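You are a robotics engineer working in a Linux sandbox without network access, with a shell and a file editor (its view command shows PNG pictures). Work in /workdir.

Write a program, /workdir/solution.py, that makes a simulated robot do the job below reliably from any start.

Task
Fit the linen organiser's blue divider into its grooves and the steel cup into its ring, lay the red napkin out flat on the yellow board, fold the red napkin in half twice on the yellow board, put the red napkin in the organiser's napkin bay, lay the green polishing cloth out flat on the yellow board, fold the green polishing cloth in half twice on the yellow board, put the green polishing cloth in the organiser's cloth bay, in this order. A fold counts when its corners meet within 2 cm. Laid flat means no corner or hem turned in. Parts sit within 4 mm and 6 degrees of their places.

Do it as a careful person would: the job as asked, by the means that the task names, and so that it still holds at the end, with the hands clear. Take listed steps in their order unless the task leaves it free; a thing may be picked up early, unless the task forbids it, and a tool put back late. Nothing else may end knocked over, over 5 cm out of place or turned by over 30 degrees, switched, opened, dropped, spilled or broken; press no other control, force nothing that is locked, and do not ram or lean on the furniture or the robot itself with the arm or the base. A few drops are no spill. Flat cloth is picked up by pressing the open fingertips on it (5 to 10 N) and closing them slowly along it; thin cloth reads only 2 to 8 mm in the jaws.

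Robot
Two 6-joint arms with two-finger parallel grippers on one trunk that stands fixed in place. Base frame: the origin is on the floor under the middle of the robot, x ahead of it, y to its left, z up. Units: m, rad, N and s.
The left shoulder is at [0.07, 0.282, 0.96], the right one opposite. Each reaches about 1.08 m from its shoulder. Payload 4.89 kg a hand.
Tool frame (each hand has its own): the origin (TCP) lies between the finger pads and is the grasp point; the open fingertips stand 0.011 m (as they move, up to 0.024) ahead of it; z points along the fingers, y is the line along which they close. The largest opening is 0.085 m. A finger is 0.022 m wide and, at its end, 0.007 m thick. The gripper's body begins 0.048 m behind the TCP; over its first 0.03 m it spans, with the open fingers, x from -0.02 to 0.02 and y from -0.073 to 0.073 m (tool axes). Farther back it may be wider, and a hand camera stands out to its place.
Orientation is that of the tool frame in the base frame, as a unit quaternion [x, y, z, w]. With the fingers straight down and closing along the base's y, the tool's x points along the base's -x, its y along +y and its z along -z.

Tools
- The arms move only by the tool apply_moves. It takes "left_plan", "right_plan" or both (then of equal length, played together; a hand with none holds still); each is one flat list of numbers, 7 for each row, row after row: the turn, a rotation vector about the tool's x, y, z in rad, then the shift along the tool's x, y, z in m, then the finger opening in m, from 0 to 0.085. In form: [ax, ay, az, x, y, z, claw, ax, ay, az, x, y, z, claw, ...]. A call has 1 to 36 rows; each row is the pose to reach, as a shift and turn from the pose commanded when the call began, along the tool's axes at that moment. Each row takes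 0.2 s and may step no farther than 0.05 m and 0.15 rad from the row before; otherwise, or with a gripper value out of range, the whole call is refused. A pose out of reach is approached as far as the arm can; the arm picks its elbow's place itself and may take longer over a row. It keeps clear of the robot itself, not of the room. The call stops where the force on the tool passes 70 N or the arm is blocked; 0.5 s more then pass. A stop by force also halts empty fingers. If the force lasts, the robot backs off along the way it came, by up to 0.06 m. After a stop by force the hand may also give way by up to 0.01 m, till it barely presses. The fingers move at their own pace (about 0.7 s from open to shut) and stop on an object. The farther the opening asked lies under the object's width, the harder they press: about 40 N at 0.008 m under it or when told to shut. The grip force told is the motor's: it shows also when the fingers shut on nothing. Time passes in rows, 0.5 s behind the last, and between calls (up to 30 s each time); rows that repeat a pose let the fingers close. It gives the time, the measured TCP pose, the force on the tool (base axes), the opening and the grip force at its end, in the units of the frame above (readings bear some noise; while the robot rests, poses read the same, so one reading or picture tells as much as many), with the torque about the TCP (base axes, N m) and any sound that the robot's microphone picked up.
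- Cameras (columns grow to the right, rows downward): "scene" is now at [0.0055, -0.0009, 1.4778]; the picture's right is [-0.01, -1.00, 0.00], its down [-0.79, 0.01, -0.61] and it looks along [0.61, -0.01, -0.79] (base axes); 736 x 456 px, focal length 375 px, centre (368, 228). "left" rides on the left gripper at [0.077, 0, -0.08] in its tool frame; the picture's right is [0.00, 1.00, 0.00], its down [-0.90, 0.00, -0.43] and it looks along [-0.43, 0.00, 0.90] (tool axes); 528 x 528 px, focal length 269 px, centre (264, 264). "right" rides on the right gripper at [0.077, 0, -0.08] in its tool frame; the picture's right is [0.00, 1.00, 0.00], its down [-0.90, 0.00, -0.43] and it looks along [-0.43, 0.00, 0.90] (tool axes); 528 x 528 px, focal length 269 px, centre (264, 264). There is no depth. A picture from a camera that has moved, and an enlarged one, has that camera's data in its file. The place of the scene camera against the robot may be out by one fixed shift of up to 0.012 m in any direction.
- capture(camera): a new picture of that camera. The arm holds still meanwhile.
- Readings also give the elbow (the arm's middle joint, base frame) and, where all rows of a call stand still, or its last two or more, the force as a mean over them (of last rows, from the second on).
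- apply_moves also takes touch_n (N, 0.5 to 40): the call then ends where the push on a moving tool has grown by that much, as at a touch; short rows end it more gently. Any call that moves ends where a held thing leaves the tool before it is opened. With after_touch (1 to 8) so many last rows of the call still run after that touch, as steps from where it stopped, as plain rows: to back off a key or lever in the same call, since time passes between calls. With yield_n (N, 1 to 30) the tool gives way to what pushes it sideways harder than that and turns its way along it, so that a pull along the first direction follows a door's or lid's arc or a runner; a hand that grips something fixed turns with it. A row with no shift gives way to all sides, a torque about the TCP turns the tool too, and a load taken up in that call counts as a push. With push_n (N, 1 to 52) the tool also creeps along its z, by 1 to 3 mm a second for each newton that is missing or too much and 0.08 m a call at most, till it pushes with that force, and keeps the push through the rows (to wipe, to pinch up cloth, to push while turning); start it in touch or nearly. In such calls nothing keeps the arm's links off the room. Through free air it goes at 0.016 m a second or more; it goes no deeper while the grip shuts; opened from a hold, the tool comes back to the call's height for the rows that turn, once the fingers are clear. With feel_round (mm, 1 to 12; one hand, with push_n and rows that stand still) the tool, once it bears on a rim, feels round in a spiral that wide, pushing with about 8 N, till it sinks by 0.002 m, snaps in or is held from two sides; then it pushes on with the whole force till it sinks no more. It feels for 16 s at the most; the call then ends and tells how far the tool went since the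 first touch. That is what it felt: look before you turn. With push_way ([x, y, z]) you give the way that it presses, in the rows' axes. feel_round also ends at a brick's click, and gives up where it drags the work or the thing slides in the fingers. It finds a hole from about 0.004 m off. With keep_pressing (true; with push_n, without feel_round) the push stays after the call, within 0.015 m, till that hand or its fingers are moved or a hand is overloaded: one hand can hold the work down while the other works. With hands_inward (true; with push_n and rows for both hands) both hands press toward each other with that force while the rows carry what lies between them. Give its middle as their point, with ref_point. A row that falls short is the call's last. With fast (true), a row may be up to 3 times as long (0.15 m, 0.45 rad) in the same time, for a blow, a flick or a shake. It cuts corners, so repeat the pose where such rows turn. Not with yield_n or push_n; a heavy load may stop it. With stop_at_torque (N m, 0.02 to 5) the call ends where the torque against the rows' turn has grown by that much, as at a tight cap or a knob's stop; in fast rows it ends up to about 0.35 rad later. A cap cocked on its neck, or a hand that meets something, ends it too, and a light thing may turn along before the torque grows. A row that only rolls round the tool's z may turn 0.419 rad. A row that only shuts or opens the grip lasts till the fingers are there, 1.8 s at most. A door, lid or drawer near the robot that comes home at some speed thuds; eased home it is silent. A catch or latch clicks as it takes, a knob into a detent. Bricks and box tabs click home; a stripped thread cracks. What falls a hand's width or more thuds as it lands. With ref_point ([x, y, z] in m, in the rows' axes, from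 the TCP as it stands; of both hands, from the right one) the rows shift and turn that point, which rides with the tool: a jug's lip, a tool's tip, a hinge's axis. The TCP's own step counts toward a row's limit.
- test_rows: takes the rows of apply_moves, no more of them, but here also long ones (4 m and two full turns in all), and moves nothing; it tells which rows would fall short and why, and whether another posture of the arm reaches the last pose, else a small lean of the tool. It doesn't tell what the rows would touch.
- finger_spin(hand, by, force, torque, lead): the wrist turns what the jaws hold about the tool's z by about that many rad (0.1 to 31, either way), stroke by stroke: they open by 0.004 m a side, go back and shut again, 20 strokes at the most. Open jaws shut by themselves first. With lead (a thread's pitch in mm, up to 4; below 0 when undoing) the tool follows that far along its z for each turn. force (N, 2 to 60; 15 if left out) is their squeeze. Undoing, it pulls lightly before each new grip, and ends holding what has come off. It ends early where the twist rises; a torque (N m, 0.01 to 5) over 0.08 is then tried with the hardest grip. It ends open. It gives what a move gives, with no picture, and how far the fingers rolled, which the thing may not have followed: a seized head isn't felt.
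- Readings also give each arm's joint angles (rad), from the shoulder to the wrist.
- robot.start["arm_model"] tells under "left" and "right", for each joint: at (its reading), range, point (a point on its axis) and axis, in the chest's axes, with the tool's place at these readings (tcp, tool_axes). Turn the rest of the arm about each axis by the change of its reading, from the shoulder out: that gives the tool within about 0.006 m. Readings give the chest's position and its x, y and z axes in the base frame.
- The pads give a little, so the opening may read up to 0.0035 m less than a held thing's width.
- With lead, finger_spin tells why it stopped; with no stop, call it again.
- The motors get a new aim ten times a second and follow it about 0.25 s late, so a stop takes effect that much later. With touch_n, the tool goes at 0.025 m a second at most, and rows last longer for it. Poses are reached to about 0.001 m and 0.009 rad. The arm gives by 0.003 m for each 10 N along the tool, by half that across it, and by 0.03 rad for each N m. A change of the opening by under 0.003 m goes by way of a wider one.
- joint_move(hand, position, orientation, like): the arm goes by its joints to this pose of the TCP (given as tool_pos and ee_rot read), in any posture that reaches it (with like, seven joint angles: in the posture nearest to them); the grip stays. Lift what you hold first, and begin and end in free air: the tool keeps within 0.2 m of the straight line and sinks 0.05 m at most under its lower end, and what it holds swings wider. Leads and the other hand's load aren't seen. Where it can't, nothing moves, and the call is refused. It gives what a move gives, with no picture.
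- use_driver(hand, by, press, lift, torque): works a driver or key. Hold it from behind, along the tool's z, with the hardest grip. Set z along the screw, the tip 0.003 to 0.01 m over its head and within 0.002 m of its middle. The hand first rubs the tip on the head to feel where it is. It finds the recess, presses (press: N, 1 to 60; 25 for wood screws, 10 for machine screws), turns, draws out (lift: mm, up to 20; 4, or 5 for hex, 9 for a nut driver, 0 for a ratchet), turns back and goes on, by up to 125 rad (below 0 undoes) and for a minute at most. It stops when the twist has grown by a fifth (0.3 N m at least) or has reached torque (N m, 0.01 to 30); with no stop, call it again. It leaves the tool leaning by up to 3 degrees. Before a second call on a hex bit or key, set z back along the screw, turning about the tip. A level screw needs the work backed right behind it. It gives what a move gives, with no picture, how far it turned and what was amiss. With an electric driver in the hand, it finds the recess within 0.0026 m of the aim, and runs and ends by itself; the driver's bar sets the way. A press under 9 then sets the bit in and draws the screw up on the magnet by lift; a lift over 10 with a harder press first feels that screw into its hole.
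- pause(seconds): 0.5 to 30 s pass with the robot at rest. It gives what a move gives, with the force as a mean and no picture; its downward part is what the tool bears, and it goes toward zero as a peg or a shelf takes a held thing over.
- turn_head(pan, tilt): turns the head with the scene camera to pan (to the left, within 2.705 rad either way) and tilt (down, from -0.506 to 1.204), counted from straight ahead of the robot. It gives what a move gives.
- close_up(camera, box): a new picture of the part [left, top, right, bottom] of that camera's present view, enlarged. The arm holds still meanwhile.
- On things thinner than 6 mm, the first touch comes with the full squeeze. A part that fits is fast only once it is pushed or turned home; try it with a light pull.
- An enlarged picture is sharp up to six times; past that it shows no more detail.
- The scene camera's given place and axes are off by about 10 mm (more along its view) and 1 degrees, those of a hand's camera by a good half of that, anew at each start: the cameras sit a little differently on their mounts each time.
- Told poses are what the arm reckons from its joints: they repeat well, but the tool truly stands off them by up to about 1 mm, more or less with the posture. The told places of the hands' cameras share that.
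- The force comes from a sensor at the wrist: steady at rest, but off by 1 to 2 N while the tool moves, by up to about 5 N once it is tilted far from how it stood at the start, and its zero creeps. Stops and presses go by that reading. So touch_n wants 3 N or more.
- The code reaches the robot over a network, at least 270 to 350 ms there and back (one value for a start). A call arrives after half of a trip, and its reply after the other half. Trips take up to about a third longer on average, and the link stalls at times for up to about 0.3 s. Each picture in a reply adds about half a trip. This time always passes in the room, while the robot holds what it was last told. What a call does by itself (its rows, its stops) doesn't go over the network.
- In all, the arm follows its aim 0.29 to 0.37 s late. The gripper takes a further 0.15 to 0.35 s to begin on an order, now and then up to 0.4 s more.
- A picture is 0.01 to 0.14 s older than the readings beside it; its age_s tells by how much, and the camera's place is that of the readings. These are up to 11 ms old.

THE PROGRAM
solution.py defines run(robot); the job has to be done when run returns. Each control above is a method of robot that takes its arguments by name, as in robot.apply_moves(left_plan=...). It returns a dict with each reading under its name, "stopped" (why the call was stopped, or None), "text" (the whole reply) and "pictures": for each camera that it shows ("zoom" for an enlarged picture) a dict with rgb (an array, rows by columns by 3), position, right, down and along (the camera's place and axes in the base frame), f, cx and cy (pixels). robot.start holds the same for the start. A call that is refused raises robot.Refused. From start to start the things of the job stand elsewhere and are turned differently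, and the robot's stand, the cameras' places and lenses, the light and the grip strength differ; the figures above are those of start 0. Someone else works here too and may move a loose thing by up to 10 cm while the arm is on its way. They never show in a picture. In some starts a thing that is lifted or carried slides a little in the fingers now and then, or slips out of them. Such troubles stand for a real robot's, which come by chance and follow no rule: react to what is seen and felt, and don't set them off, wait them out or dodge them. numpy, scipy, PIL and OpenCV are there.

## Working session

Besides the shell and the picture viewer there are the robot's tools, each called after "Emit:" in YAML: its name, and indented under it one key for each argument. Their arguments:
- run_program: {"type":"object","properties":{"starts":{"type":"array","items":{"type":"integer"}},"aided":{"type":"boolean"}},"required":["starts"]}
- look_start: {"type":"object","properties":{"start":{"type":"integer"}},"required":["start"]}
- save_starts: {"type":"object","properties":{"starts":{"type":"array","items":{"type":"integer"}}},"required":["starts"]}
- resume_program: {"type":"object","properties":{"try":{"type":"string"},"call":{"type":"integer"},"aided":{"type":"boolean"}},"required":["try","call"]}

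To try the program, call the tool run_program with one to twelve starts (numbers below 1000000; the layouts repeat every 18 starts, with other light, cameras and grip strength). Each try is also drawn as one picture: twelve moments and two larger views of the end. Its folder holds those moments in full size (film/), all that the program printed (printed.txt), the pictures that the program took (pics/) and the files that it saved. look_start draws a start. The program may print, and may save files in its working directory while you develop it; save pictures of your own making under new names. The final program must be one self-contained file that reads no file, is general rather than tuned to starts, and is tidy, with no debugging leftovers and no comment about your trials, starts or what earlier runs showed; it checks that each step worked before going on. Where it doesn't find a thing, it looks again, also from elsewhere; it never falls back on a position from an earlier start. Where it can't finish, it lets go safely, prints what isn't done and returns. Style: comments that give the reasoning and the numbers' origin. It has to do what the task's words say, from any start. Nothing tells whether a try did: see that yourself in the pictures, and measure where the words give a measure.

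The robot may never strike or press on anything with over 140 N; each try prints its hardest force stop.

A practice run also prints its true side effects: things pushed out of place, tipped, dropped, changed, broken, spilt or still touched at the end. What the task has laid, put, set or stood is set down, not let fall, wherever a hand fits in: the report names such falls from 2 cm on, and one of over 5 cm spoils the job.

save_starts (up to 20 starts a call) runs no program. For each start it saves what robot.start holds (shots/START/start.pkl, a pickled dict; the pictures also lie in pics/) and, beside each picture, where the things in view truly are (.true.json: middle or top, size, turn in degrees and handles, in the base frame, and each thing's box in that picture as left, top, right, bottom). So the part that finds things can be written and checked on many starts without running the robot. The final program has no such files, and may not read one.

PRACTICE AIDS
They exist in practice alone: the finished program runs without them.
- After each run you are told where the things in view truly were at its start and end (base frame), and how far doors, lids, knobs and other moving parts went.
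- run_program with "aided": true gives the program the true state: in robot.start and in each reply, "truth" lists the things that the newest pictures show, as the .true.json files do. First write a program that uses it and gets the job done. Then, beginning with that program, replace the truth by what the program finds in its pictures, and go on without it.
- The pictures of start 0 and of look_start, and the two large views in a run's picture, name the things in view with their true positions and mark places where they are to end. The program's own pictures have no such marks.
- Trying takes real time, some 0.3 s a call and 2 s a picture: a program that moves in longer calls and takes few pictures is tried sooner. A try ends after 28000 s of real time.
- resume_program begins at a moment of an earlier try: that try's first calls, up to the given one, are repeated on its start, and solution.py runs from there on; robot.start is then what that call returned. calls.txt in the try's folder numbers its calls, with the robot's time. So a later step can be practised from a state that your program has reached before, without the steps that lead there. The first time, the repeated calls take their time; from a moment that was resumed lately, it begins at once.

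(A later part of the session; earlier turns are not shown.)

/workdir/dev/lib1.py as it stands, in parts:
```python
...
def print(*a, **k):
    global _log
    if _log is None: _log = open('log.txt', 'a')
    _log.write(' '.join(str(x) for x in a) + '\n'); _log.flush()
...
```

View /tmp/m.png

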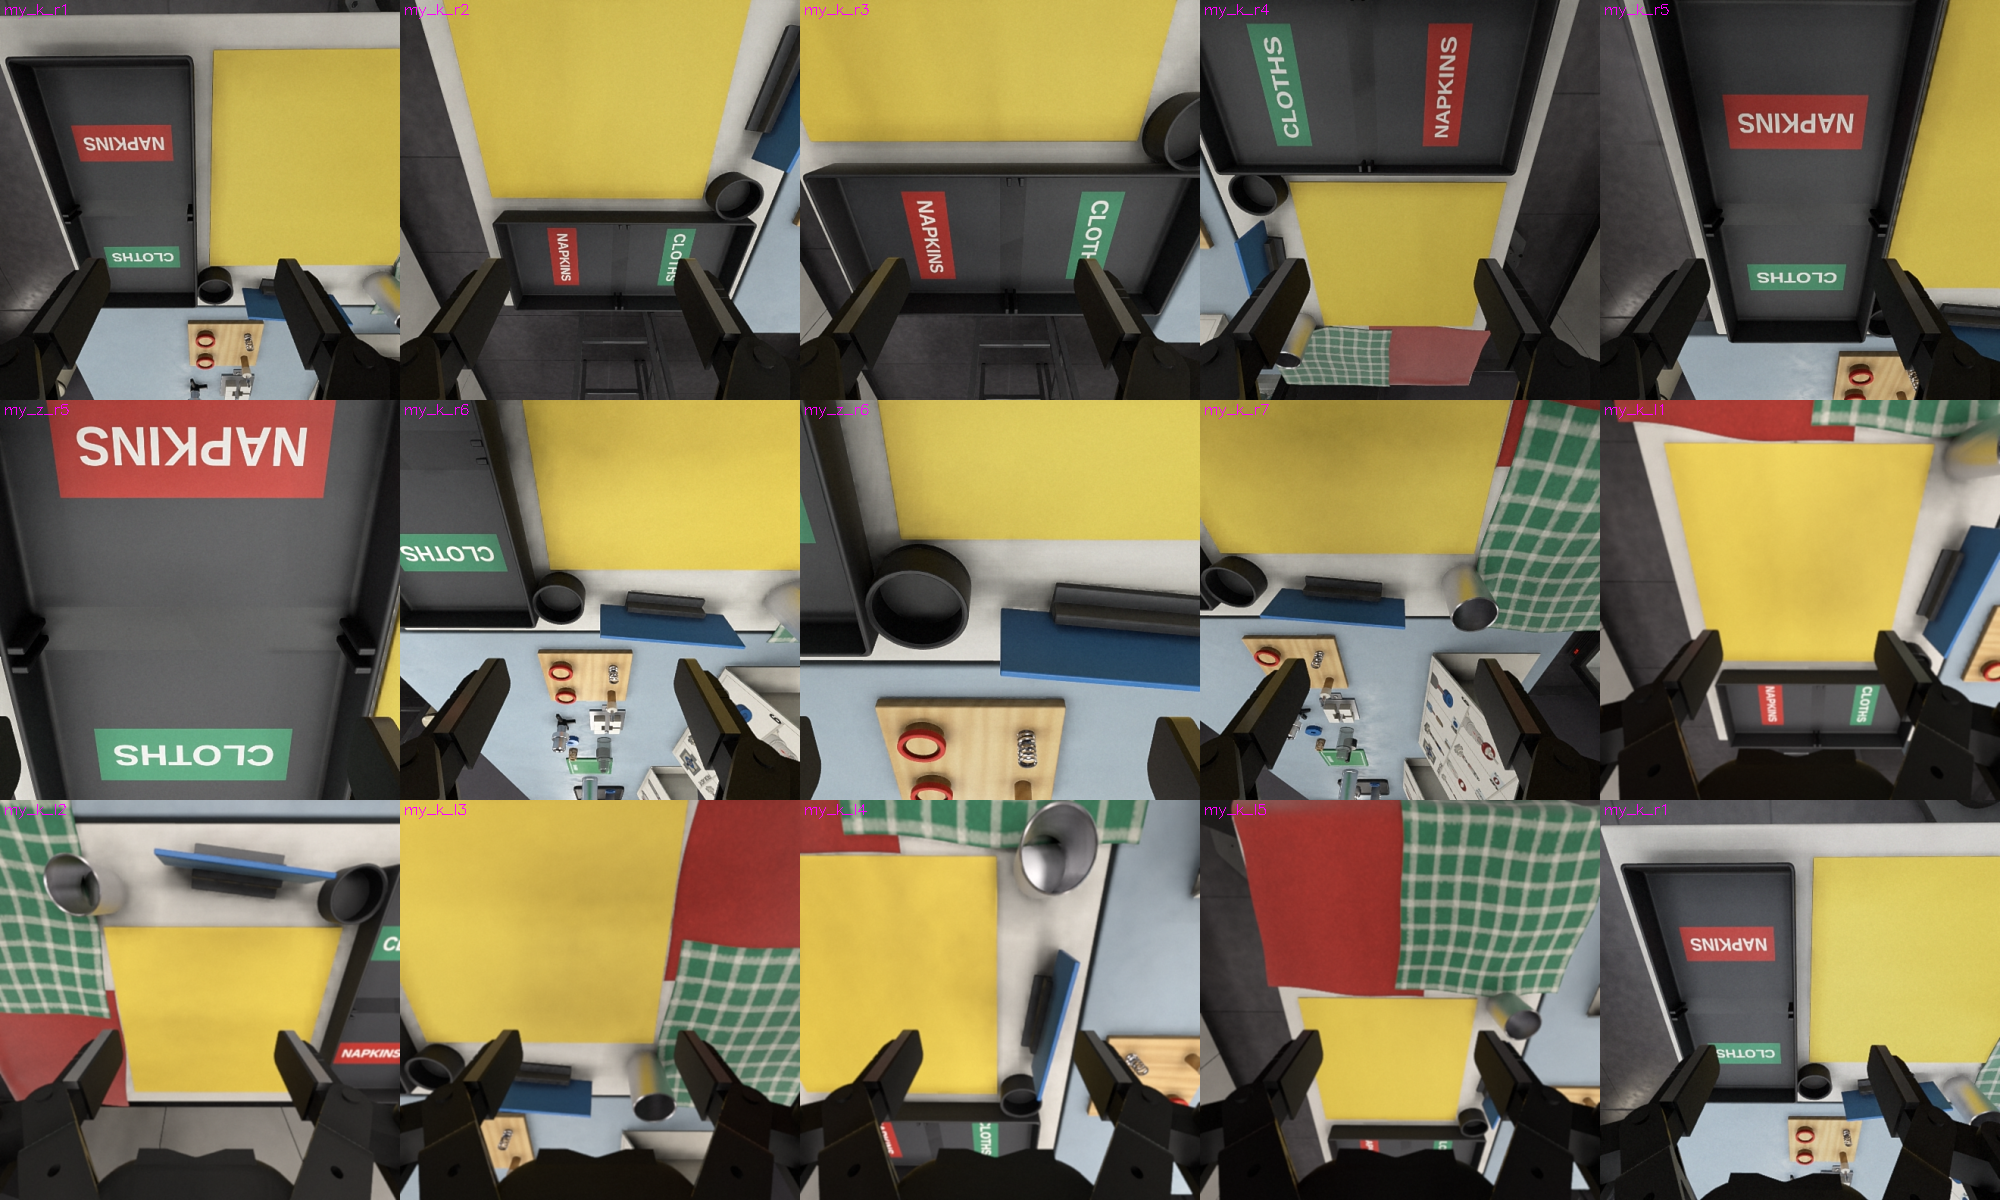

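```bash
cd /workdir; ls; ls dev runs; cat dev/lib1.py
```

```text
__pycache__
dev
pics
runs
shots
solution.py
start0
dev:
crop.py
e1.py
e10.py
e11.py
e12.py
e2.py
e3.py
e4.py
e5.py
e6.py
e7.py
e8.py
e9.py
kin.py
last.sh
lib0.py
lib1.py
mont.py
queue
tab.py
use.sh

runs:
002_start3
003_start3
004_start13
004_start31
004_start49
005_start13
005_start31
005_start49
006_start13
006_start14
006_start31
006_start32
007_start11
007_start29
007_start47
008_start11
008_start29
008_start47
008_start65
009_start13
010_start13
011_start13
012_start13
013_start13
014_start13
015_start13
016_start13
017_start13
018_start13
019_start13
020_start13
021_start10
021_start14
021_start16
021_start23
021_start26
021_start4
import time, pickle, os, re
import numpy as np
import cv2
from scipy.spatial.transform import Rotation as Rot
U, V, UP = np.eye(3)
RED = 'red napkin'; GREEN = 'green polishing cloth'; L_, R_ = 'left', 'right'
ZT = .741; ZB = .745
_log = None
def print(*a, **k):
    global _log
    if _log is None: _log = open('log.txt', 'a')
    _log.write(' '.join(str(x) for x in a) + '\n'); _log.flush()
def variant(): return int(re.search(r'start(\d+)', os.getcwd()).group(1)) // 18
def next_variant():
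    q = open('/workdir/dev/queue').read().split(); open('/workdir/dev/queue', 'w').write(' '.join(q[1:])); print('VARIANT', q[0]); return q[0]
def unit(v):
    v = np.asarray(v, float); return v / np.linalg.norm(v)
def xy(p): return np.array([p[0], p[1], 0.])
def spin(axis, a): return Rot.from_rotvec(unit(axis) * a).as_matrix()
def head(d, lean=0.0):
    x = -unit(xy(d)); z = -UP
    return np.column_stack([x, np.cross(z, x), z]) @ spin([0, -1, 0], lean)
def tip(g): return float(np.interp(g, [0, .02, .04, .06, .085], [.024, .0237, .0222, .0185, .011]))
def project(pic, P):
    d = np.asarray(P, float) - pic['position']; z = d @ pic['along']
    return np.stack([pic['cx'] + pic['f'] * (d @ pic['right']) / z, pic['cy'] + pic['f'] * (d @ pic['down']) / z], -1)
class Bot:
    """all poses in the board frame; a pose is (fingertip point of the closed hand, R, claw)"""
    def __init__(s, robot):
        s.r = robot; s.last = dict(robot.start); s.truth = {}; s.note(robot.start)
        s.scene = s.note(robot.capture(camera='scene'))['pictures']['scene']
        t = s.truth['yellow board']; s.o = xy(t['top']); s.Q = spin(UP, np.radians(t['yaw']))
        s.claw = {h: (0 if s.gap(h) < .012 else min(.085, s.gap(h))) for h in (L_, R_)}
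    def note(s, rep):
        s.last.update(rep)
        for l in rep.get('text', '').split('\n'):
            if l and not l.startswith(('clock', 'left_', 'right_', 'chest', 'head pan', 'left joints allow', 'right joints allow')) and 'picture' not in l[:40] and l != 'taken' and 'cx and cy' not in l: print('  TEXT', l[:200])
        for t in rep.get('truth') or []: s.truth[t['name']] = t
        return rep
    def local(s, p): return (np.array(p) - s.o) @ s.Q
    def world(s, p): return s.o + np.array(p) @ s.Q.T
    def rot(s, h): return s.Q.T @ Rot.from_quat(s.last[h + '_ee_rot']).as_matrix()
    def pos(s, h): return s.local(s.last[h + '_tool_pos']) + s.rot(h)[:, 2] * .024
    def gap(s, h): return s.last[h + '_finger_gap']
    def force(s, h): return np.array(s.last[h + '_ft_force']) @ s.Q
    def play(s, paths, **kw):
        n = max(len(v) for v in paths.values())
        for k in range(0, n, 36):
            args = {}
            for h, path in paths.items():
                path = list(path) + [path[-1]] * (n - len(path))
                R0 = s.rot(h); p0 = s.pos(h) - R0[:, 2] * .024; rows = []
                for p, R, c in path[k:k + 36]:
                    rows += list(Rot.from_matrix(R0.T @ R).as_rotvec()) + list(R0.T @ (p - R[:, 2] * .024 - p0)) + [c]
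                    s.claw[h] = c
                args[h + '_plan'] = [float(x) for x in rows]
            rep = s.note(s.r.apply_moves(**args, **kw))
            if rep['stopped']: break
        return rep
    def split(s, h, p, R):
        """orientation as heading (unwrapped about the arm's own direction) and a tilt vector"""
        ax = np.cross(-UP, R[:, 2]); n = np.linalg.norm(ax)
        tilt = ax / n * np.arctan2(n, -R[2, 2]) if n > 1e-9 else 0 * UP
        d = -(Rot.from_rotvec(-tilt).as_matrix() @ R)[:, 0]
        w = p - R[:, 2] * .266 - s.local([.06, .42 if h == L_ else -.42, 0])
        a = np.arctan2(w[1], w[0]) + (1 if h == L_ else -1) * np.arcsin(.127 / np.hypot(*w[:2]))
        return a + (np.arctan2(d[1], d[0]) - a + np.pi) % (2 * np.pi) - np.pi, tilt
    def go(s, goals, step=.04, turn=.13, hold=0, **kw):
        goals = {h: (g if isinstance(g, list) else [g]) for h, g in goals.items()}
        cur = {h: (s.pos(h), s.rot(h), s.claw[h]) for h in goals}; paths = {h: [] for h in goals}
        for i in range(max(len(g) for g in goals.values())):
            nxt = {h: tuple(a if x is None else x for a, x in zip(cur[h], g[min(i, len(g) - 1)])) for h, g in goals.items()}
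            ends = {h: (*s.split(h, *cur[h][:2]), *s.split(h, *nxt[h][:2])) for h in goals}
            ang = {h: np.hypot(e[2] - e[0], np.linalg.norm(e[3] - e[1])) for h, e in ends.items()}
            n = max(1, int(np.ceil(max(max((np.linalg.norm(nxt[h][0] - cur[h][0]) + .024 * ang[h]) / step, ang[h] / turn) for h in goals))))
            for h, (a0, t0, a1, t1) in ends.items():
                for t in np.arange(1, n + 1) / n:
                    a = a0 + (a1 - a0) * t
                    paths[h].append((cur[h][0] + (nxt[h][0] - cur[h][0]) * t, Rot.from_rotvec(t0 + (t1 - t0) * t).as_matrix() @ head([np.cos(a), np.sin(a)]), nxt[h][2]))
            cur = nxt
        for h in goals: paths[h] += [paths[h][-1]] * hold
        return s.play(paths, **kw)
    def grip(s, claws):
        for h, c in claws.items(): s.claw[h] = c
        return s.note(s.r.apply_moves(**{h + '_plan': [0] * 6 + [float(c)] for h, c in claws.items()}))
    def snap(s, cam, name=None, box=None):
        rep = s.note(s.r.capture(camera=cam) if box is None else s.r.close_up(camera=cam, box=box))
        pic = rep['pictures'][cam if box is None else 'zoom']
        if name:
            cv2.imwrite(f'my_{name}.png', pic['rgb'][..., ::-1]); pickle.dump((pic, dict(s.truth)), open(f'my_{name}.pkl', 'wb'))
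        return pic
    def show(s, tag, hs=(R_, L_)):
        print(tag, 't=%.0f' % s.last['clock'], s.last.get('stopped') or '', *[f"{h[0]}: z={s.pos(h)[2]*1000-745:.1f} F={s.force(h).round().astype(int).tolist()} gap={s.gap(h)*1000:.1f} gf={s.last[h+'_finger_force']:.0f}" for h in hs])
def cloth(b, name, tag=None):
    t = b.truth[name]; c = b.local(t['own_corners'])
    d = lambda i, j: round(1000 * np.linalg.norm(c[i] - c[j]))
    if tag: print(tag, name[:3], *['%d,%d,%d' % tuple((x * 1000 - [0, 0, 745]).round()) for x in c], 'top', round(t['top_z'] * 1000 - 745), 'open', t['lies_open'], '| 01,23:', d(0, 1), d(2, 3), '03,12:', d(0, 3), d(1, 2), '02,13:', d(0, 2), d(1, 3))
    return c
def look(b, tag, name, P=(0, 0, .75), half=90):
    c = project(b.scene, b.world(P)); hy = int(half * 456 / 736); x = int(np.clip(c[0], half, 736 - half)); y = int(np.clip(c[1], hy, 456 - hy))
    b.snap('scene', tag, [x - half, y - hy, x + half, y + hy])
    return cloth(b, name, tag)
def hlook(b, h, tag, name, half=170):
    b.snap(h, tag, [264 - half, 264 - half + 40, 264 + half, 264 + half + 40] if half < 220 else None); return cloth(b, name, tag)
def at(P, zs, g, R, up=0):
    """pose point such that fingertips (opening g) stand over P, up above zs"""
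    p = xy(P) + R[:, 2] * (.024 - tip(g)); p[2] += zs + .009 * abs(R[2, 0]) + up
    return p
def pushway(b, hs):
    h = list(hs)[0]; R = b.rot(h)
    return {'push_way': [float(x) for x in R.T @ -UP]} if abs(R[2, 2]) < .995 and len(hs) == 1 else {}
def sweep(b, hs, g0, g1, N, shift=None, rate=.004, pre=4, post=3):
    """press and move the fingers from g0 to g1"""
    shift = shift or {}
    cs = [g0] * pre + list(np.linspace(g0, g1, int(abs(g1 - g0) / rate) + 1)[1:]) + [g1] * post
    lag = [g0] + cs[:-1]
    return b.play({h: [(b.pos(h) + b.rot(h)[:, 0] * .0004 * (i % 2) + shift.get(h, 0 * U) * (lag[i] - g0) / (g1 - g0) + b.rot(h)[:, 2] * (tip(g0) - tip(lag[i])), b.rot(h), c) for i, c in enumerate(cs)] for h in hs}, push_n=N, **pushway(b, hs))
def pinch(b, spots, zs, g=.045, N=7, shift=None, rate=.004):
    b.go({h: [(at(P, zs, g, R, z), R, g) for z in (.035, .02, .01, .003)] for h, (P, R) in spots.items()}, hold=1)
    sweep(b, spots, g, 0, N, shift, rate); b.show('swept', spots)
    b.grip({h: 0 for h in spots}); b.show('pinched', spots)
def unpinch(b, hs, zs, g=.05, N=5, shift=None, rate=.004):
    b.go({h: (at(b.pos(h), zs, 0, b.rot(h), .003), None, 0) for h in hs}, step=.01)
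    sweep(b, hs, 0, g, N, shift, rate); b.show('unpinched', hs)
def rise(b, hs, dz=.06): b.go({h: (b.pos(h) + UP * dz, None, None) for h in hs})
def view(b, tag, name, h=R_, P=(0, 0, .745), z=.13):
    o = L_ if h == R_ else R_
    d = unit(xy(-b.rot(h)[:, 0])); away = np.array([-.25, .17, .92] if o == L_ else [.1, -.3, .92])
    b.go({h: [(b.pos(h) + UP * .04, None, None), (np.array(P) + UP * z + d * .02, head(d, -.1), .085)], o: [(b.pos(o) + UP * .04, None, None), (away, head(xy(-b.rot(o)[:, 0])), None)]}, step=.045)
    b.snap(h, tag); return cloth(b, name, tag)
def hover(b, spots, zs, g, z=.08):
    ps = [P for P, R in spots.values()]; m = sum(ps) / len(ps)
    b.go({h: [(np.array([*b.pos(h)[:2], max(b.pos(h)[2], zs + z)]), None, None), (at(P + (unit(P - m) * .06 if len(ps) > 1 else 0), zs, g, R, z), R, g)] for h, (P, R) in spots.items()})
def touch(b, spots, zs, g):
    b.go({h: [(at(P, zs, g, R, z), R, g) for z in (.035, .02, .01, .003)] for h, (P, R) in spots.items()}, hold=1)
def slide(b, moves, N, step=.008, pre=4):
    """moves: hand -> shift"""
    n = int(max(np.linalg.norm(d) for d in moves.values()) / step) + 1
    b.play({h: [(b.pos(h) + d * max(0, min(1, i / n)), b.rot(h), b.claw[h]) for i in range(1 - pre, n + 2)] for h, d in moves.items()}, push_n=N, **pushway(b, moves))
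    b.show('slid', moves)
def pitched(a):
    """pointing +v when a=0, down when a=pi/2; closing in the v-z plane; camera on -u side"""
    return spin(U, np.pi / 2 - a) @ head(U)
```

```bash
cd /workdir; cat dev/e10.py; echo ------; cat dev/e11.py; echo ------; cat dev/e12.py; echo -----; cat dev/kin.py; cat dev/last.sh dev/use.sh dev/mont.py dev/crop.py
```

```text
def laydown(b, name, hs, n, H, end, tag, roll=.6, zend=.012, ridge=.04, gap=.02):
    tp = {h: b.pos(h) for h in hs}; Rs = {h: b.rot(h) for h in hs}; axis = np.cross(-UP, n)
    def pose(h, x, z, r, c=0): return (tp[h] + n * x + UP * z, spin(axis, r) @ Rs[h], c)
    b.go({h: [pose(h, 0, H + .02, 0), pose(h, end + H + .05, H + .02, 0)] for h in hs}, step=.015, hold=2)
    b.show('up', hs); look(b, tag + '1_up', name)
    path = [(H + .04, H - .004, 0), (H + .01, H - .012, .3), (H * .55, H * .5, .7), (0, zend, 1)]
    b.go({h: [pose(h, end + x, z, r * roll) for x, z, r in path] for h in hs}, step=.012)
    hlook(b, hs[0], tag + '2_down', name, 264); b.show('down', hs)
    b.grip({h: gap for h in hs}); hlook(b, hs[0], tag + '3_open', name, 264)
    b.go({h: [pose(h, end - ridge - .01, zend + .012, roll, gap), pose(h, end - ridge - .025, .07, roll, gap)] for h in hs}, step=.01)
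def run(robot):
    b = Bot(robot); X = next_variant().split(',')
    c = cloth(b, RED, 'a')
    m = c.mean(0); e0 = (c[0] + c[1]) / 2; e1 = (c[2] + c[3]) / 2; w = unit(xy(e1 - e0)); n = np.cross(w, UP)
    g = float(X[0]); sp = {R_: (xy(m) - n * .016, head(-n, .22)), L_: (xy(m) - n * .1, head(n, .22))}
    hover(b, sp, ZB, g); pinch(b, sp, ZB + .001, g); cloth(b, RED, 'p')
    laydown(b, RED, [R_, L_], w, .125 - g / 2, -.02, 'c', ridge=g / 2, roll=float(X[1]))
    c = view(b, 'd', RED)
    m = xy(c.mean(0)); ctr = m - w * .06 - n * .06
    if X[2] == 'u': sp = {R_: (ctr, head(-w))}
    if X[2] == 'v': sp = {R_: (ctr, head(n))}
    if X[2] == 's': sp = {R_: (ctr - w * .035, head(n))}
    hover(b, sp, ZB, .085); pinch(b, sp, ZB + .004, .085); hlook(b, R_, 'e', RED, 264)
    rise(b, [R_], .08); b.go({R_: (None, None, None)}, hold=3); look(b, 'f', RED); b.show('up', [R_])
    b.go({R_: (b.pos(R_) - UP * .06, None, None)}, step=.01); unpinch(b, [R_], ZB + .004, .085)
    view(b, 'g', RED)
------
def run(robot):
    b = Bot(robot); X = next_variant().split(',')
    c = cloth(b, RED, 'a')
    m = xy(c.mean(0)); ctr = m - V * .06 - U * .058; g = .085; zs = ZB + .004
    if X[0] == 'u': sp = {R_: (ctr, head(V))}
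    if X[0] == 'ul': sp = {R_: (ctr, head(-V + U * .0, -.4))}
    if X[0] == 'v': sp = {R_: (ctr, head(-U))}
    if X[0] == 's': sp = {R_: (ctr - V * .035, head(-U))}
    hover(b, sp, ZB, g); pinch(b, sp, zs, g, N=float(X[1])); hlook(b, R_, 'e', RED, 264)
    b.go({R_: (b.pos(R_) + UP * .12, None, None)}, step=.015, hold=3); look(b, 'f', RED); b.show('up', [R_])
    b.go({R_: (b.pos(R_) - UP * .1, None, None)}, step=.01); unpinch(b, [R_], zs, g)
    view(b, 'g', RED)
------
PARK = {L_: np.array([-.27, .15, .93]), R_: np.array([.08, -.3, .93])}
def shot(b, h, name, cam, d, z, lean=0):
    d = unit(d); R = head(d, lean); p = np.array([cam[0], cam[1], .745 + z]) + R @ [-.077, 0, .104]
    b.go({h: (p, R, .085)}, step=.045, hold=1); return b.snap(h, name)
def carry(b, h, goal, ang, N, via=None, step=.012):
    """slide while pressing, turning by ang"""
    p0, R0 = b.pos(h), b.rot(h); pts = [p0] + ([np.array([*via[:2], p0[2]])] if via is not None else []) + [np.array([*goal[:2], p0[2]])]
    s = np.r_[0, np.cumsum([np.linalg.norm(q - p) for p, q in zip(pts, pts[1:])])]
    n = int(max(s[-1] / step, abs(ang) / .05)) + 1
    ts = np.r_[[0] * 4, np.arange(1, n + 1) / n, 1]
    b.play({h: [(np.array([np.interp(t * s[-1], s, [p[k] for p in pts]) for k in range(3)]), spin(UP, ang * t) @ R0, b.claw[h]) for t in ts]}, push_n=N)
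    b.show('slid', [h])
def run(robot):
    b = Bot(robot); X = variant()
    b.go({h: (np.array([*b.pos(h)[:2], max(b.pos(h)[2], .95)]), None, None) for h in (L_, R_)})
    b.go({L_: (PARK[L_], head(U), .085), R_: (PARK[R_], head(V), .085)}); b.snap('scene', 'k_scene')
    shot(b, R_, 'k_r1', (.17, -.1), V, .27); shot(b, R_, 'k_r2', (.03, 0), U, .27); shot(b, R_, 'k_r3', (.12, .02), U, .2)
    shot(b, R_, 'k_r4', (.25, 0), -U, .27); shot(b, R_, 'k_r5', (.26, -.07), V, .2)
    b.snap(R_, 'z_r5', [132, 132, 396, 396]); shot(b, R_, 'k_r6', (.1, .03), V, .22, .2); b.snap(R_, 'z_r6', [132, 132, 396, 396]); shot(b, R_, 'k_r7', (-.06, .04), V, .24, .2)
    b.go({R_: (PARK[R_], head(V), .085)})
    shot(b, L_, 'k_l1', (-.1, 0), U, .27); shot(b, L_, 'k_l2', (-.03, .18), -V, .27); shot(b, L_, 'k_l3', (-.08, -.03), V, .22); shot(b, L_, 'k_l4', (-.12, .15), U, .22);  shot(b, L_, 'k_l5', (-.3, .02), U, .3)
    b.go({L_: (PARK[L_] + V * .05, head(U), .085)})
    c = cloth(b, RED, 'start'); gc = cloth(b, GREEN, 'start')
    ue = lambda v: np.interp(v, [c[1][1], c[2][1]], [c[1][0], c[2][0]])
    g = min(.085, gc[1][1] - .012 + .135 - .014); vc = -.135 + g / 2 + .007
    e = unit(xy(c[2] - c[3])); ang = np.arctan2(e[1], e[0]); Q = spin(UP, -ang); ctr = xy(c[2]) + Q.T @ [-.125, -.125, 0]
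    front = min(ue(vc - g / 2), ue(vc + g / 2)); R = head(U)
    if front < -.138:
        if X == 0:
            sp = {R_: (np.array([-.21, vc, 0]), R)}; hover(b, sp, ZT, g); touch(b, sp, ZT, g); carry(b, R_, [-.168, vc], 0, 5, step=.006); hlook(b, R_, 'a0', RED, 264)
            front += .042; ctr = ctr + U * .042
            sp = {R_: (np.array([max(front - .014, -.14), vc, 0]), R)}; hover(b, sp, ZB, g, .03); touch(b, sp, ZB, g)
        else:
            sp = {R_: (np.array([min(front - .012, -.17), vc, 0]), R)}; hover(b, sp, ZT, g); pinch(b, sp, ZT, g)
            p = b.pos(R_); b.go({R_: [(p + UP * .02, None, None), (p + UP * .02 + U * .06, None, None)]}, step=.01); hlook(b, R_, 'a0', RED, 264)
            unpinch(b, [R_], ZB, g); ctr = ctr + U * .06
    else:
        sp = {R_: (np.array([max(front - .014, -.14), vc, 0]), R)}; hover(b, sp, ZB, g); touch(b, sp, ZB, g)
    p = xy(b.pos(R_)); goal = Q @ (p - ctr)
    carry(b, R_, goal, -ang, 5, via=p + U * .12)
    c = view(b, 'a1', RED); cloth(b, GREEN, 'end'); b.go({R_: (PARK[R_], head(V), .085)}); look(b, 'a2', RED, (-.12, .05, .745), 130)
-----
class Arm:
    """The arm's kinematics, from the model that the robot gives at the start."""
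    def __init__(self, model, chest):
        live = [i for i, a in enumerate(model['axis']) if np.any(a)]
        self.live = live
        self.rest = np.array(model['at'])[live]
        self.range = np.array(model['range'])[live]
        self.points = np.array(model['point'])[live] + chest
        self.axes = np.array([unit(model['axis'][i]) for i in live])
        self.tcp = np.array(model['tcp']) + chest
        self.tool = np.array(model['tool_axes']).T
    def forward(self, q):
        R, t, points, axes = np.eye(3), np.zeros(3), [], []
        for turn, point, axis in zip(Rot.from_rotvec(self.axes * (q - self.rest)[:, None]).as_matrix(), self.points, self.axes):
            points.append(R @ point + t); axes.append(R @ axis)
            t = t + R @ (point - turn @ point); R = R @ turn
        return R @ self.tcp + t, R @ self.tool, np.array(points), np.array(axes)
    def solve(self, p, R, q):
        q = q.copy()
        for _ in range(40):
            p1, R1, points, axes = self.forward(q)
            err = np.r_[p - p1, Rot.from_matrix(R @ R1.T).as_rotvec() * .3]
            if np.linalg.norm(err) < 3e-4: return q
            J = np.c_[np.cross(axes, p1 - points), axes * .3].T
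            dq = J.T @ np.linalg.solve(J @ J.T + 1e-4 * np.eye(6), err)
            q += dq * min(1, .5 / np.abs(dq).max())
            q[2] = max(q[2], .02)
        return None
    def slack(self, p, R):
        q = self.solve(p, R, self.rest)
        if q is None: return -1, None
        q[5] = (q[5] + np.pi) % (2 * np.pi) - np.pi
        return min((q - self.range[:, 0]).min(), (self.range[:, 1] - q).min()), q
#!/bin/bash
# usage: last.sh N cols size [glob] [grep]
cd /workdir; date
fs=""
for d in $(ls -d runs/* | tail -$1); do echo == $d; cat $d/log.txt | grep -E "${5:-.}" | cut -c1-200; tail -5 $d/printed.txt; fs="$fs $(ls -tr $d/${4:-my_*}.png)"; done
python3 dev/crop.py $2 $3 $fs
#!/bin/bash
cd /workdir/dev; cat "$@" > ../solution.py; python3 -m py_compile ../solution.py && echo ok
import sys, cv2, numpy as np
def mont(ims, cols, size=None):
    if size: ims=[cv2.resize(i,(size,int(size*i.shape[0]/i.shape[1])),interpolation=cv2.INTER_AREA) for i in ims]
    h=max(i.shape[0] for i in ims); w=max(i.shape[1] for i in ims)
    ims=[np.pad(i,((0,h-i.shape[0]),(0,w-i.shape[1]),(0,0))) for i in ims]
    while len(ims)%cols: ims.append(ims[0]*0)
    return np.vstack([np.hstack(ims[r:r+cols]) for r in range(0,len(ims),cols)])
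if __name__=='__main__':
    cols=int(sys.argv[1]); size=int(sys.argv[2]); ims=[]
    for f in sys.argv[3:]:
        i=cv2.imread(f); 
        if size: i=cv2.resize(i,(size,int(size*i.shape[0]/i.shape[1])),interpolation=cv2.INTER_AREA)
        if size and i.shape[0]==i.shape[1] and len(set(cv2.imread(g).shape for g in sys.argv[3:]))>1: i=cv2.resize(i,(int(size*.62),)*2,interpolation=cv2.INTER_AREA)
        cv2.putText(i,f.split('/')[-1][:-4],(3,14),0,.5,(255,0,255),1); ims.append(i)
    cv2.imwrite('/tmp/m.png',mont(ims,cols))
import sys,cv2,numpy as np
sys.path.insert(0,'/workdir/dev')
from mont import mont
# crop around the cloth colour (red) and enlarge
cols=int(sys.argv[1]); S=int(sys.argv[2]); ims=[]
for f in sys.argv[3:]:
    i=cv2.imread(f); b,g,r=[i[...,k].astype(int) for k in range(3)]
    m=((r>1.7*g)&(r>1.7*b)&(r>50)).astype('uint8'); m=cv2.morphologyEx(m,cv2.MORPH_CLOSE,np.ones((25,25)))
    n,l,st,_=cv2.connectedComponentsWithStats(m)
    if n>1:
        x,y,w,h,_=st[1+st[1:,4].argmax()]; s=min(int(max(w,h)*1.25+20),min(i.shape[:2])); x=int(np.clip(x+w/2-s/2,0,i.shape[1]-s)); y=int(np.clip(y+h/2-s/2,0,i.shape[0]-s)); i=i[y:y+s,x:x+s]
    i=cv2.resize(i,(S,S),interpolation=cv2.INTER_CUBIC); i=(255*(i/255.)**.8).astype('uint8')
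    cv2.putText(i,f.split('/')[-2][:3]+' '+f.split('/')[-1][3:-4],(3,14),0,.5,(255,0,255),1); ims.append(i)
cv2.imwrite('/tmp/m.png',mont(ims,cols))
```

```bash
cd /workdir; ls runs/021_start4 runs/021_start4/pics | head -80; python3 -c "
import pickle,json
p,t=pickle.load(open('runs/021_start4/my_k_r5.pkl','rb'))
print({k:(v if k!='rgb' else v.shape) for k,v in p.items()})
for k,v in t.items(): print(k, json.dumps(v)[:900])
"; nproc; free -g
```

```text
runs/021_start4:
calls.txt
film
film.png
log.txt
my_a1.pkl
my_a1.png
my_a2.pkl
my_a2.png
my_k_l1.pkl
my_k_l1.png
my_k_l2.pkl
my_k_l2.png
my_k_l3.pkl
my_k_l3.png
my_k_l4.pkl
my_k_l4.png
my_k_l5.pkl
my_k_l5.png
my_k_r1.pkl
my_k_r1.png
my_k_r2.pkl
my_k_r2.png
my_k_r3.pkl
my_k_r3.png
my_k_r4.pkl
my_k_r4.png
my_k_r5.pkl
my_k_r5.png
my_k_r6.pkl
my_k_r6.png
my_k_r7.pkl
my_k_r7.png
my_k_scene.pkl
my_k_scene.png
my_z_r5.pkl
my_z_r5.png
my_z_r6.pkl
my_z_r6.png
pics
printed.txt
solution.py

runs/021_start4/pics:
000_left.json
000_left.png
000_right.json
000_right.png
000_scene.json
000_scene.png
001_scene.json
001_scene.png
004_scene.json
004_scene.png
006_right.json
006_right.png
009_right.json
009_right.png
011_right.json
011_right.png
014_right.json
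014_right.png
016_right.json
016_right.png
017_zoom.json
017_zoom.png
020_right.json
020_right.png
021_zoom.json
021_zoom.png
024_right.json
024_right.png
028_left.json
028_left.png
030_left.json
030_left.png
033_left.json
033_left.png
035_left.json
035_left.png
{'position': array([ 0.7845, -0.3127,  0.9436]), 'right': array([-7.045e-01,  7.097e-01,  2.000e-04]), 'down': array([0.6397, 0.6348, 0.4334]), 'along': array([ 0.3074,  0.3055, -0.9012]), 'f': 269.4, 'cx': 264.0, 'cy': 264.0, 'age_s': 0.023, 'rgb': (528, 528, 3)}
divider {"name": "divider", "centre": [0.794, 0.06, 0.773], "size": [0.165, 0.005, 0.055], "yaw": -46.0, "tilt": 0, "foot_top_z": [0.746, 0.801]}
straw cup {"name": "straw cup", "centre": [0.697, 0.147, 0.775], "size": [0.05, 0.05, 0.07], "yaw": 146.0, "tilt": 0, "foot_top_z": [0.74, 0.81]}
red napkin {"name": "red napkin", "centre": [0.44, 0.053, 0.741], "corners": [[0.257, 0.052, 0.741], [0.434, -0.124, 0.74], [0.614, 0.053, 0.745], [0.437, 0.228, 0.741]], "top_z": 0.745, "own_corners": [[0.257, 0.052, 0.741], [0.434, -0.124, 0.74], [0.614, 0.053, 0.745], [0.437, 0.228, 0.741]], "lies_open": 1.0}
yellow board {"name": "yellow board", "top": [0.651, -0.081, 0.744], "size": [0.304, 0.294], "yaw": -45.0}
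organiser's napkin bay {"name": "organiser's napkin bay", "top": [0.799, -0.3, 0.745], "size": [0.166, 0.166], "yaw": -45.0}
green polishing cloth {"name": "green polishing cloth", "centre": [0.549, 0.229, 0.739], "corners": [[0.514, 0.048, 0.741], [0.727, 0.202, 0.741], [0.571, 0.402, 0.718], [0.387, 0.23, 0.69]], "top_z": 0.744, "own_corners": [[0.387, 0.23, 0.69], [0.514, 0.048, 0.741], [0.727, 0.202, 0.741], [0.571, 0.402, 0.718]], "lies_open": 0.99}
organiser's cloth bay {"name": "organiser's cloth bay", "top": [0.922, -0.177, 0.745], "size": [0.166, 0.166], "yaw": -45.0}
measure leaflet {"name": "measure leaflet", "centre": [0.885, 0.459, 0.873], "size": [0.42, 0.193, 0.265], "yaw": 45.0, "tilt": 0, "foot_top_z": [0.74, 1.005]}
divider rest {"name": "divider rest", "centre": [0.794, 0.06, 0.75], "size": [0.1, 0.044, 0.02], "yaw": -46.0, "tilt": 0, "foot_top_z": [0.74, 0.76]}
valve spring {"name": "valve spring", "centre": [0.933, 0.099, 0.763], "size": [0.016, 0.015, 0.026], "yaw": 135.0, "tilt": 0, "foot_top_z": [0.75, 0.776]}
linen organiser {"name": "linen organiser", "centre": [0.84, -0.217, 0.757], "size": [0.235, 0.35, 0.035], "yaw": -45.0, "tilt": 0, "foot_top_z": [0.74, 0.775]}
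chamber seal {"name": "chamber seal", "centre": [1.05, 0.095, 0.761], "size": [0.039, 0.039, 0.006], "yaw": 135.0, "tilt": 0, "foot_top_z": [0.758, 0.764]}
drying board {"name": "drying board", "centre": [0.993, 0.095, 0.756], "size": [0.15, 0.15, 0.032], "yaw": 45.0, "tilt": 0, "foot_top_z": [0.74, 0.772]}
plunger {"name": "plunger", "centre": [0.99, 0.156, 0.777], "size": [0.018, 0.018, 0.05], "yaw": 135.0, "tilt": 0, "foot_top_z": [0.752, 0.802]}
2
               total        used        free      shared  buff/cache   available
Mem:               3           0           3           0           0           3
Swap:              0           0           0
```

```bash
cd /workdir; python3 dev/mont.py 3 528 runs/021_start4/my_k_r1.png runs/021_start4/my_k_r5.png runs/021_start4/my_k_r6.png runs/021_start4/my_k_l2.png runs/021_start4/my_k_l4.png runs/021_start4/my_k_l5.png
```

```text
(no output)
```

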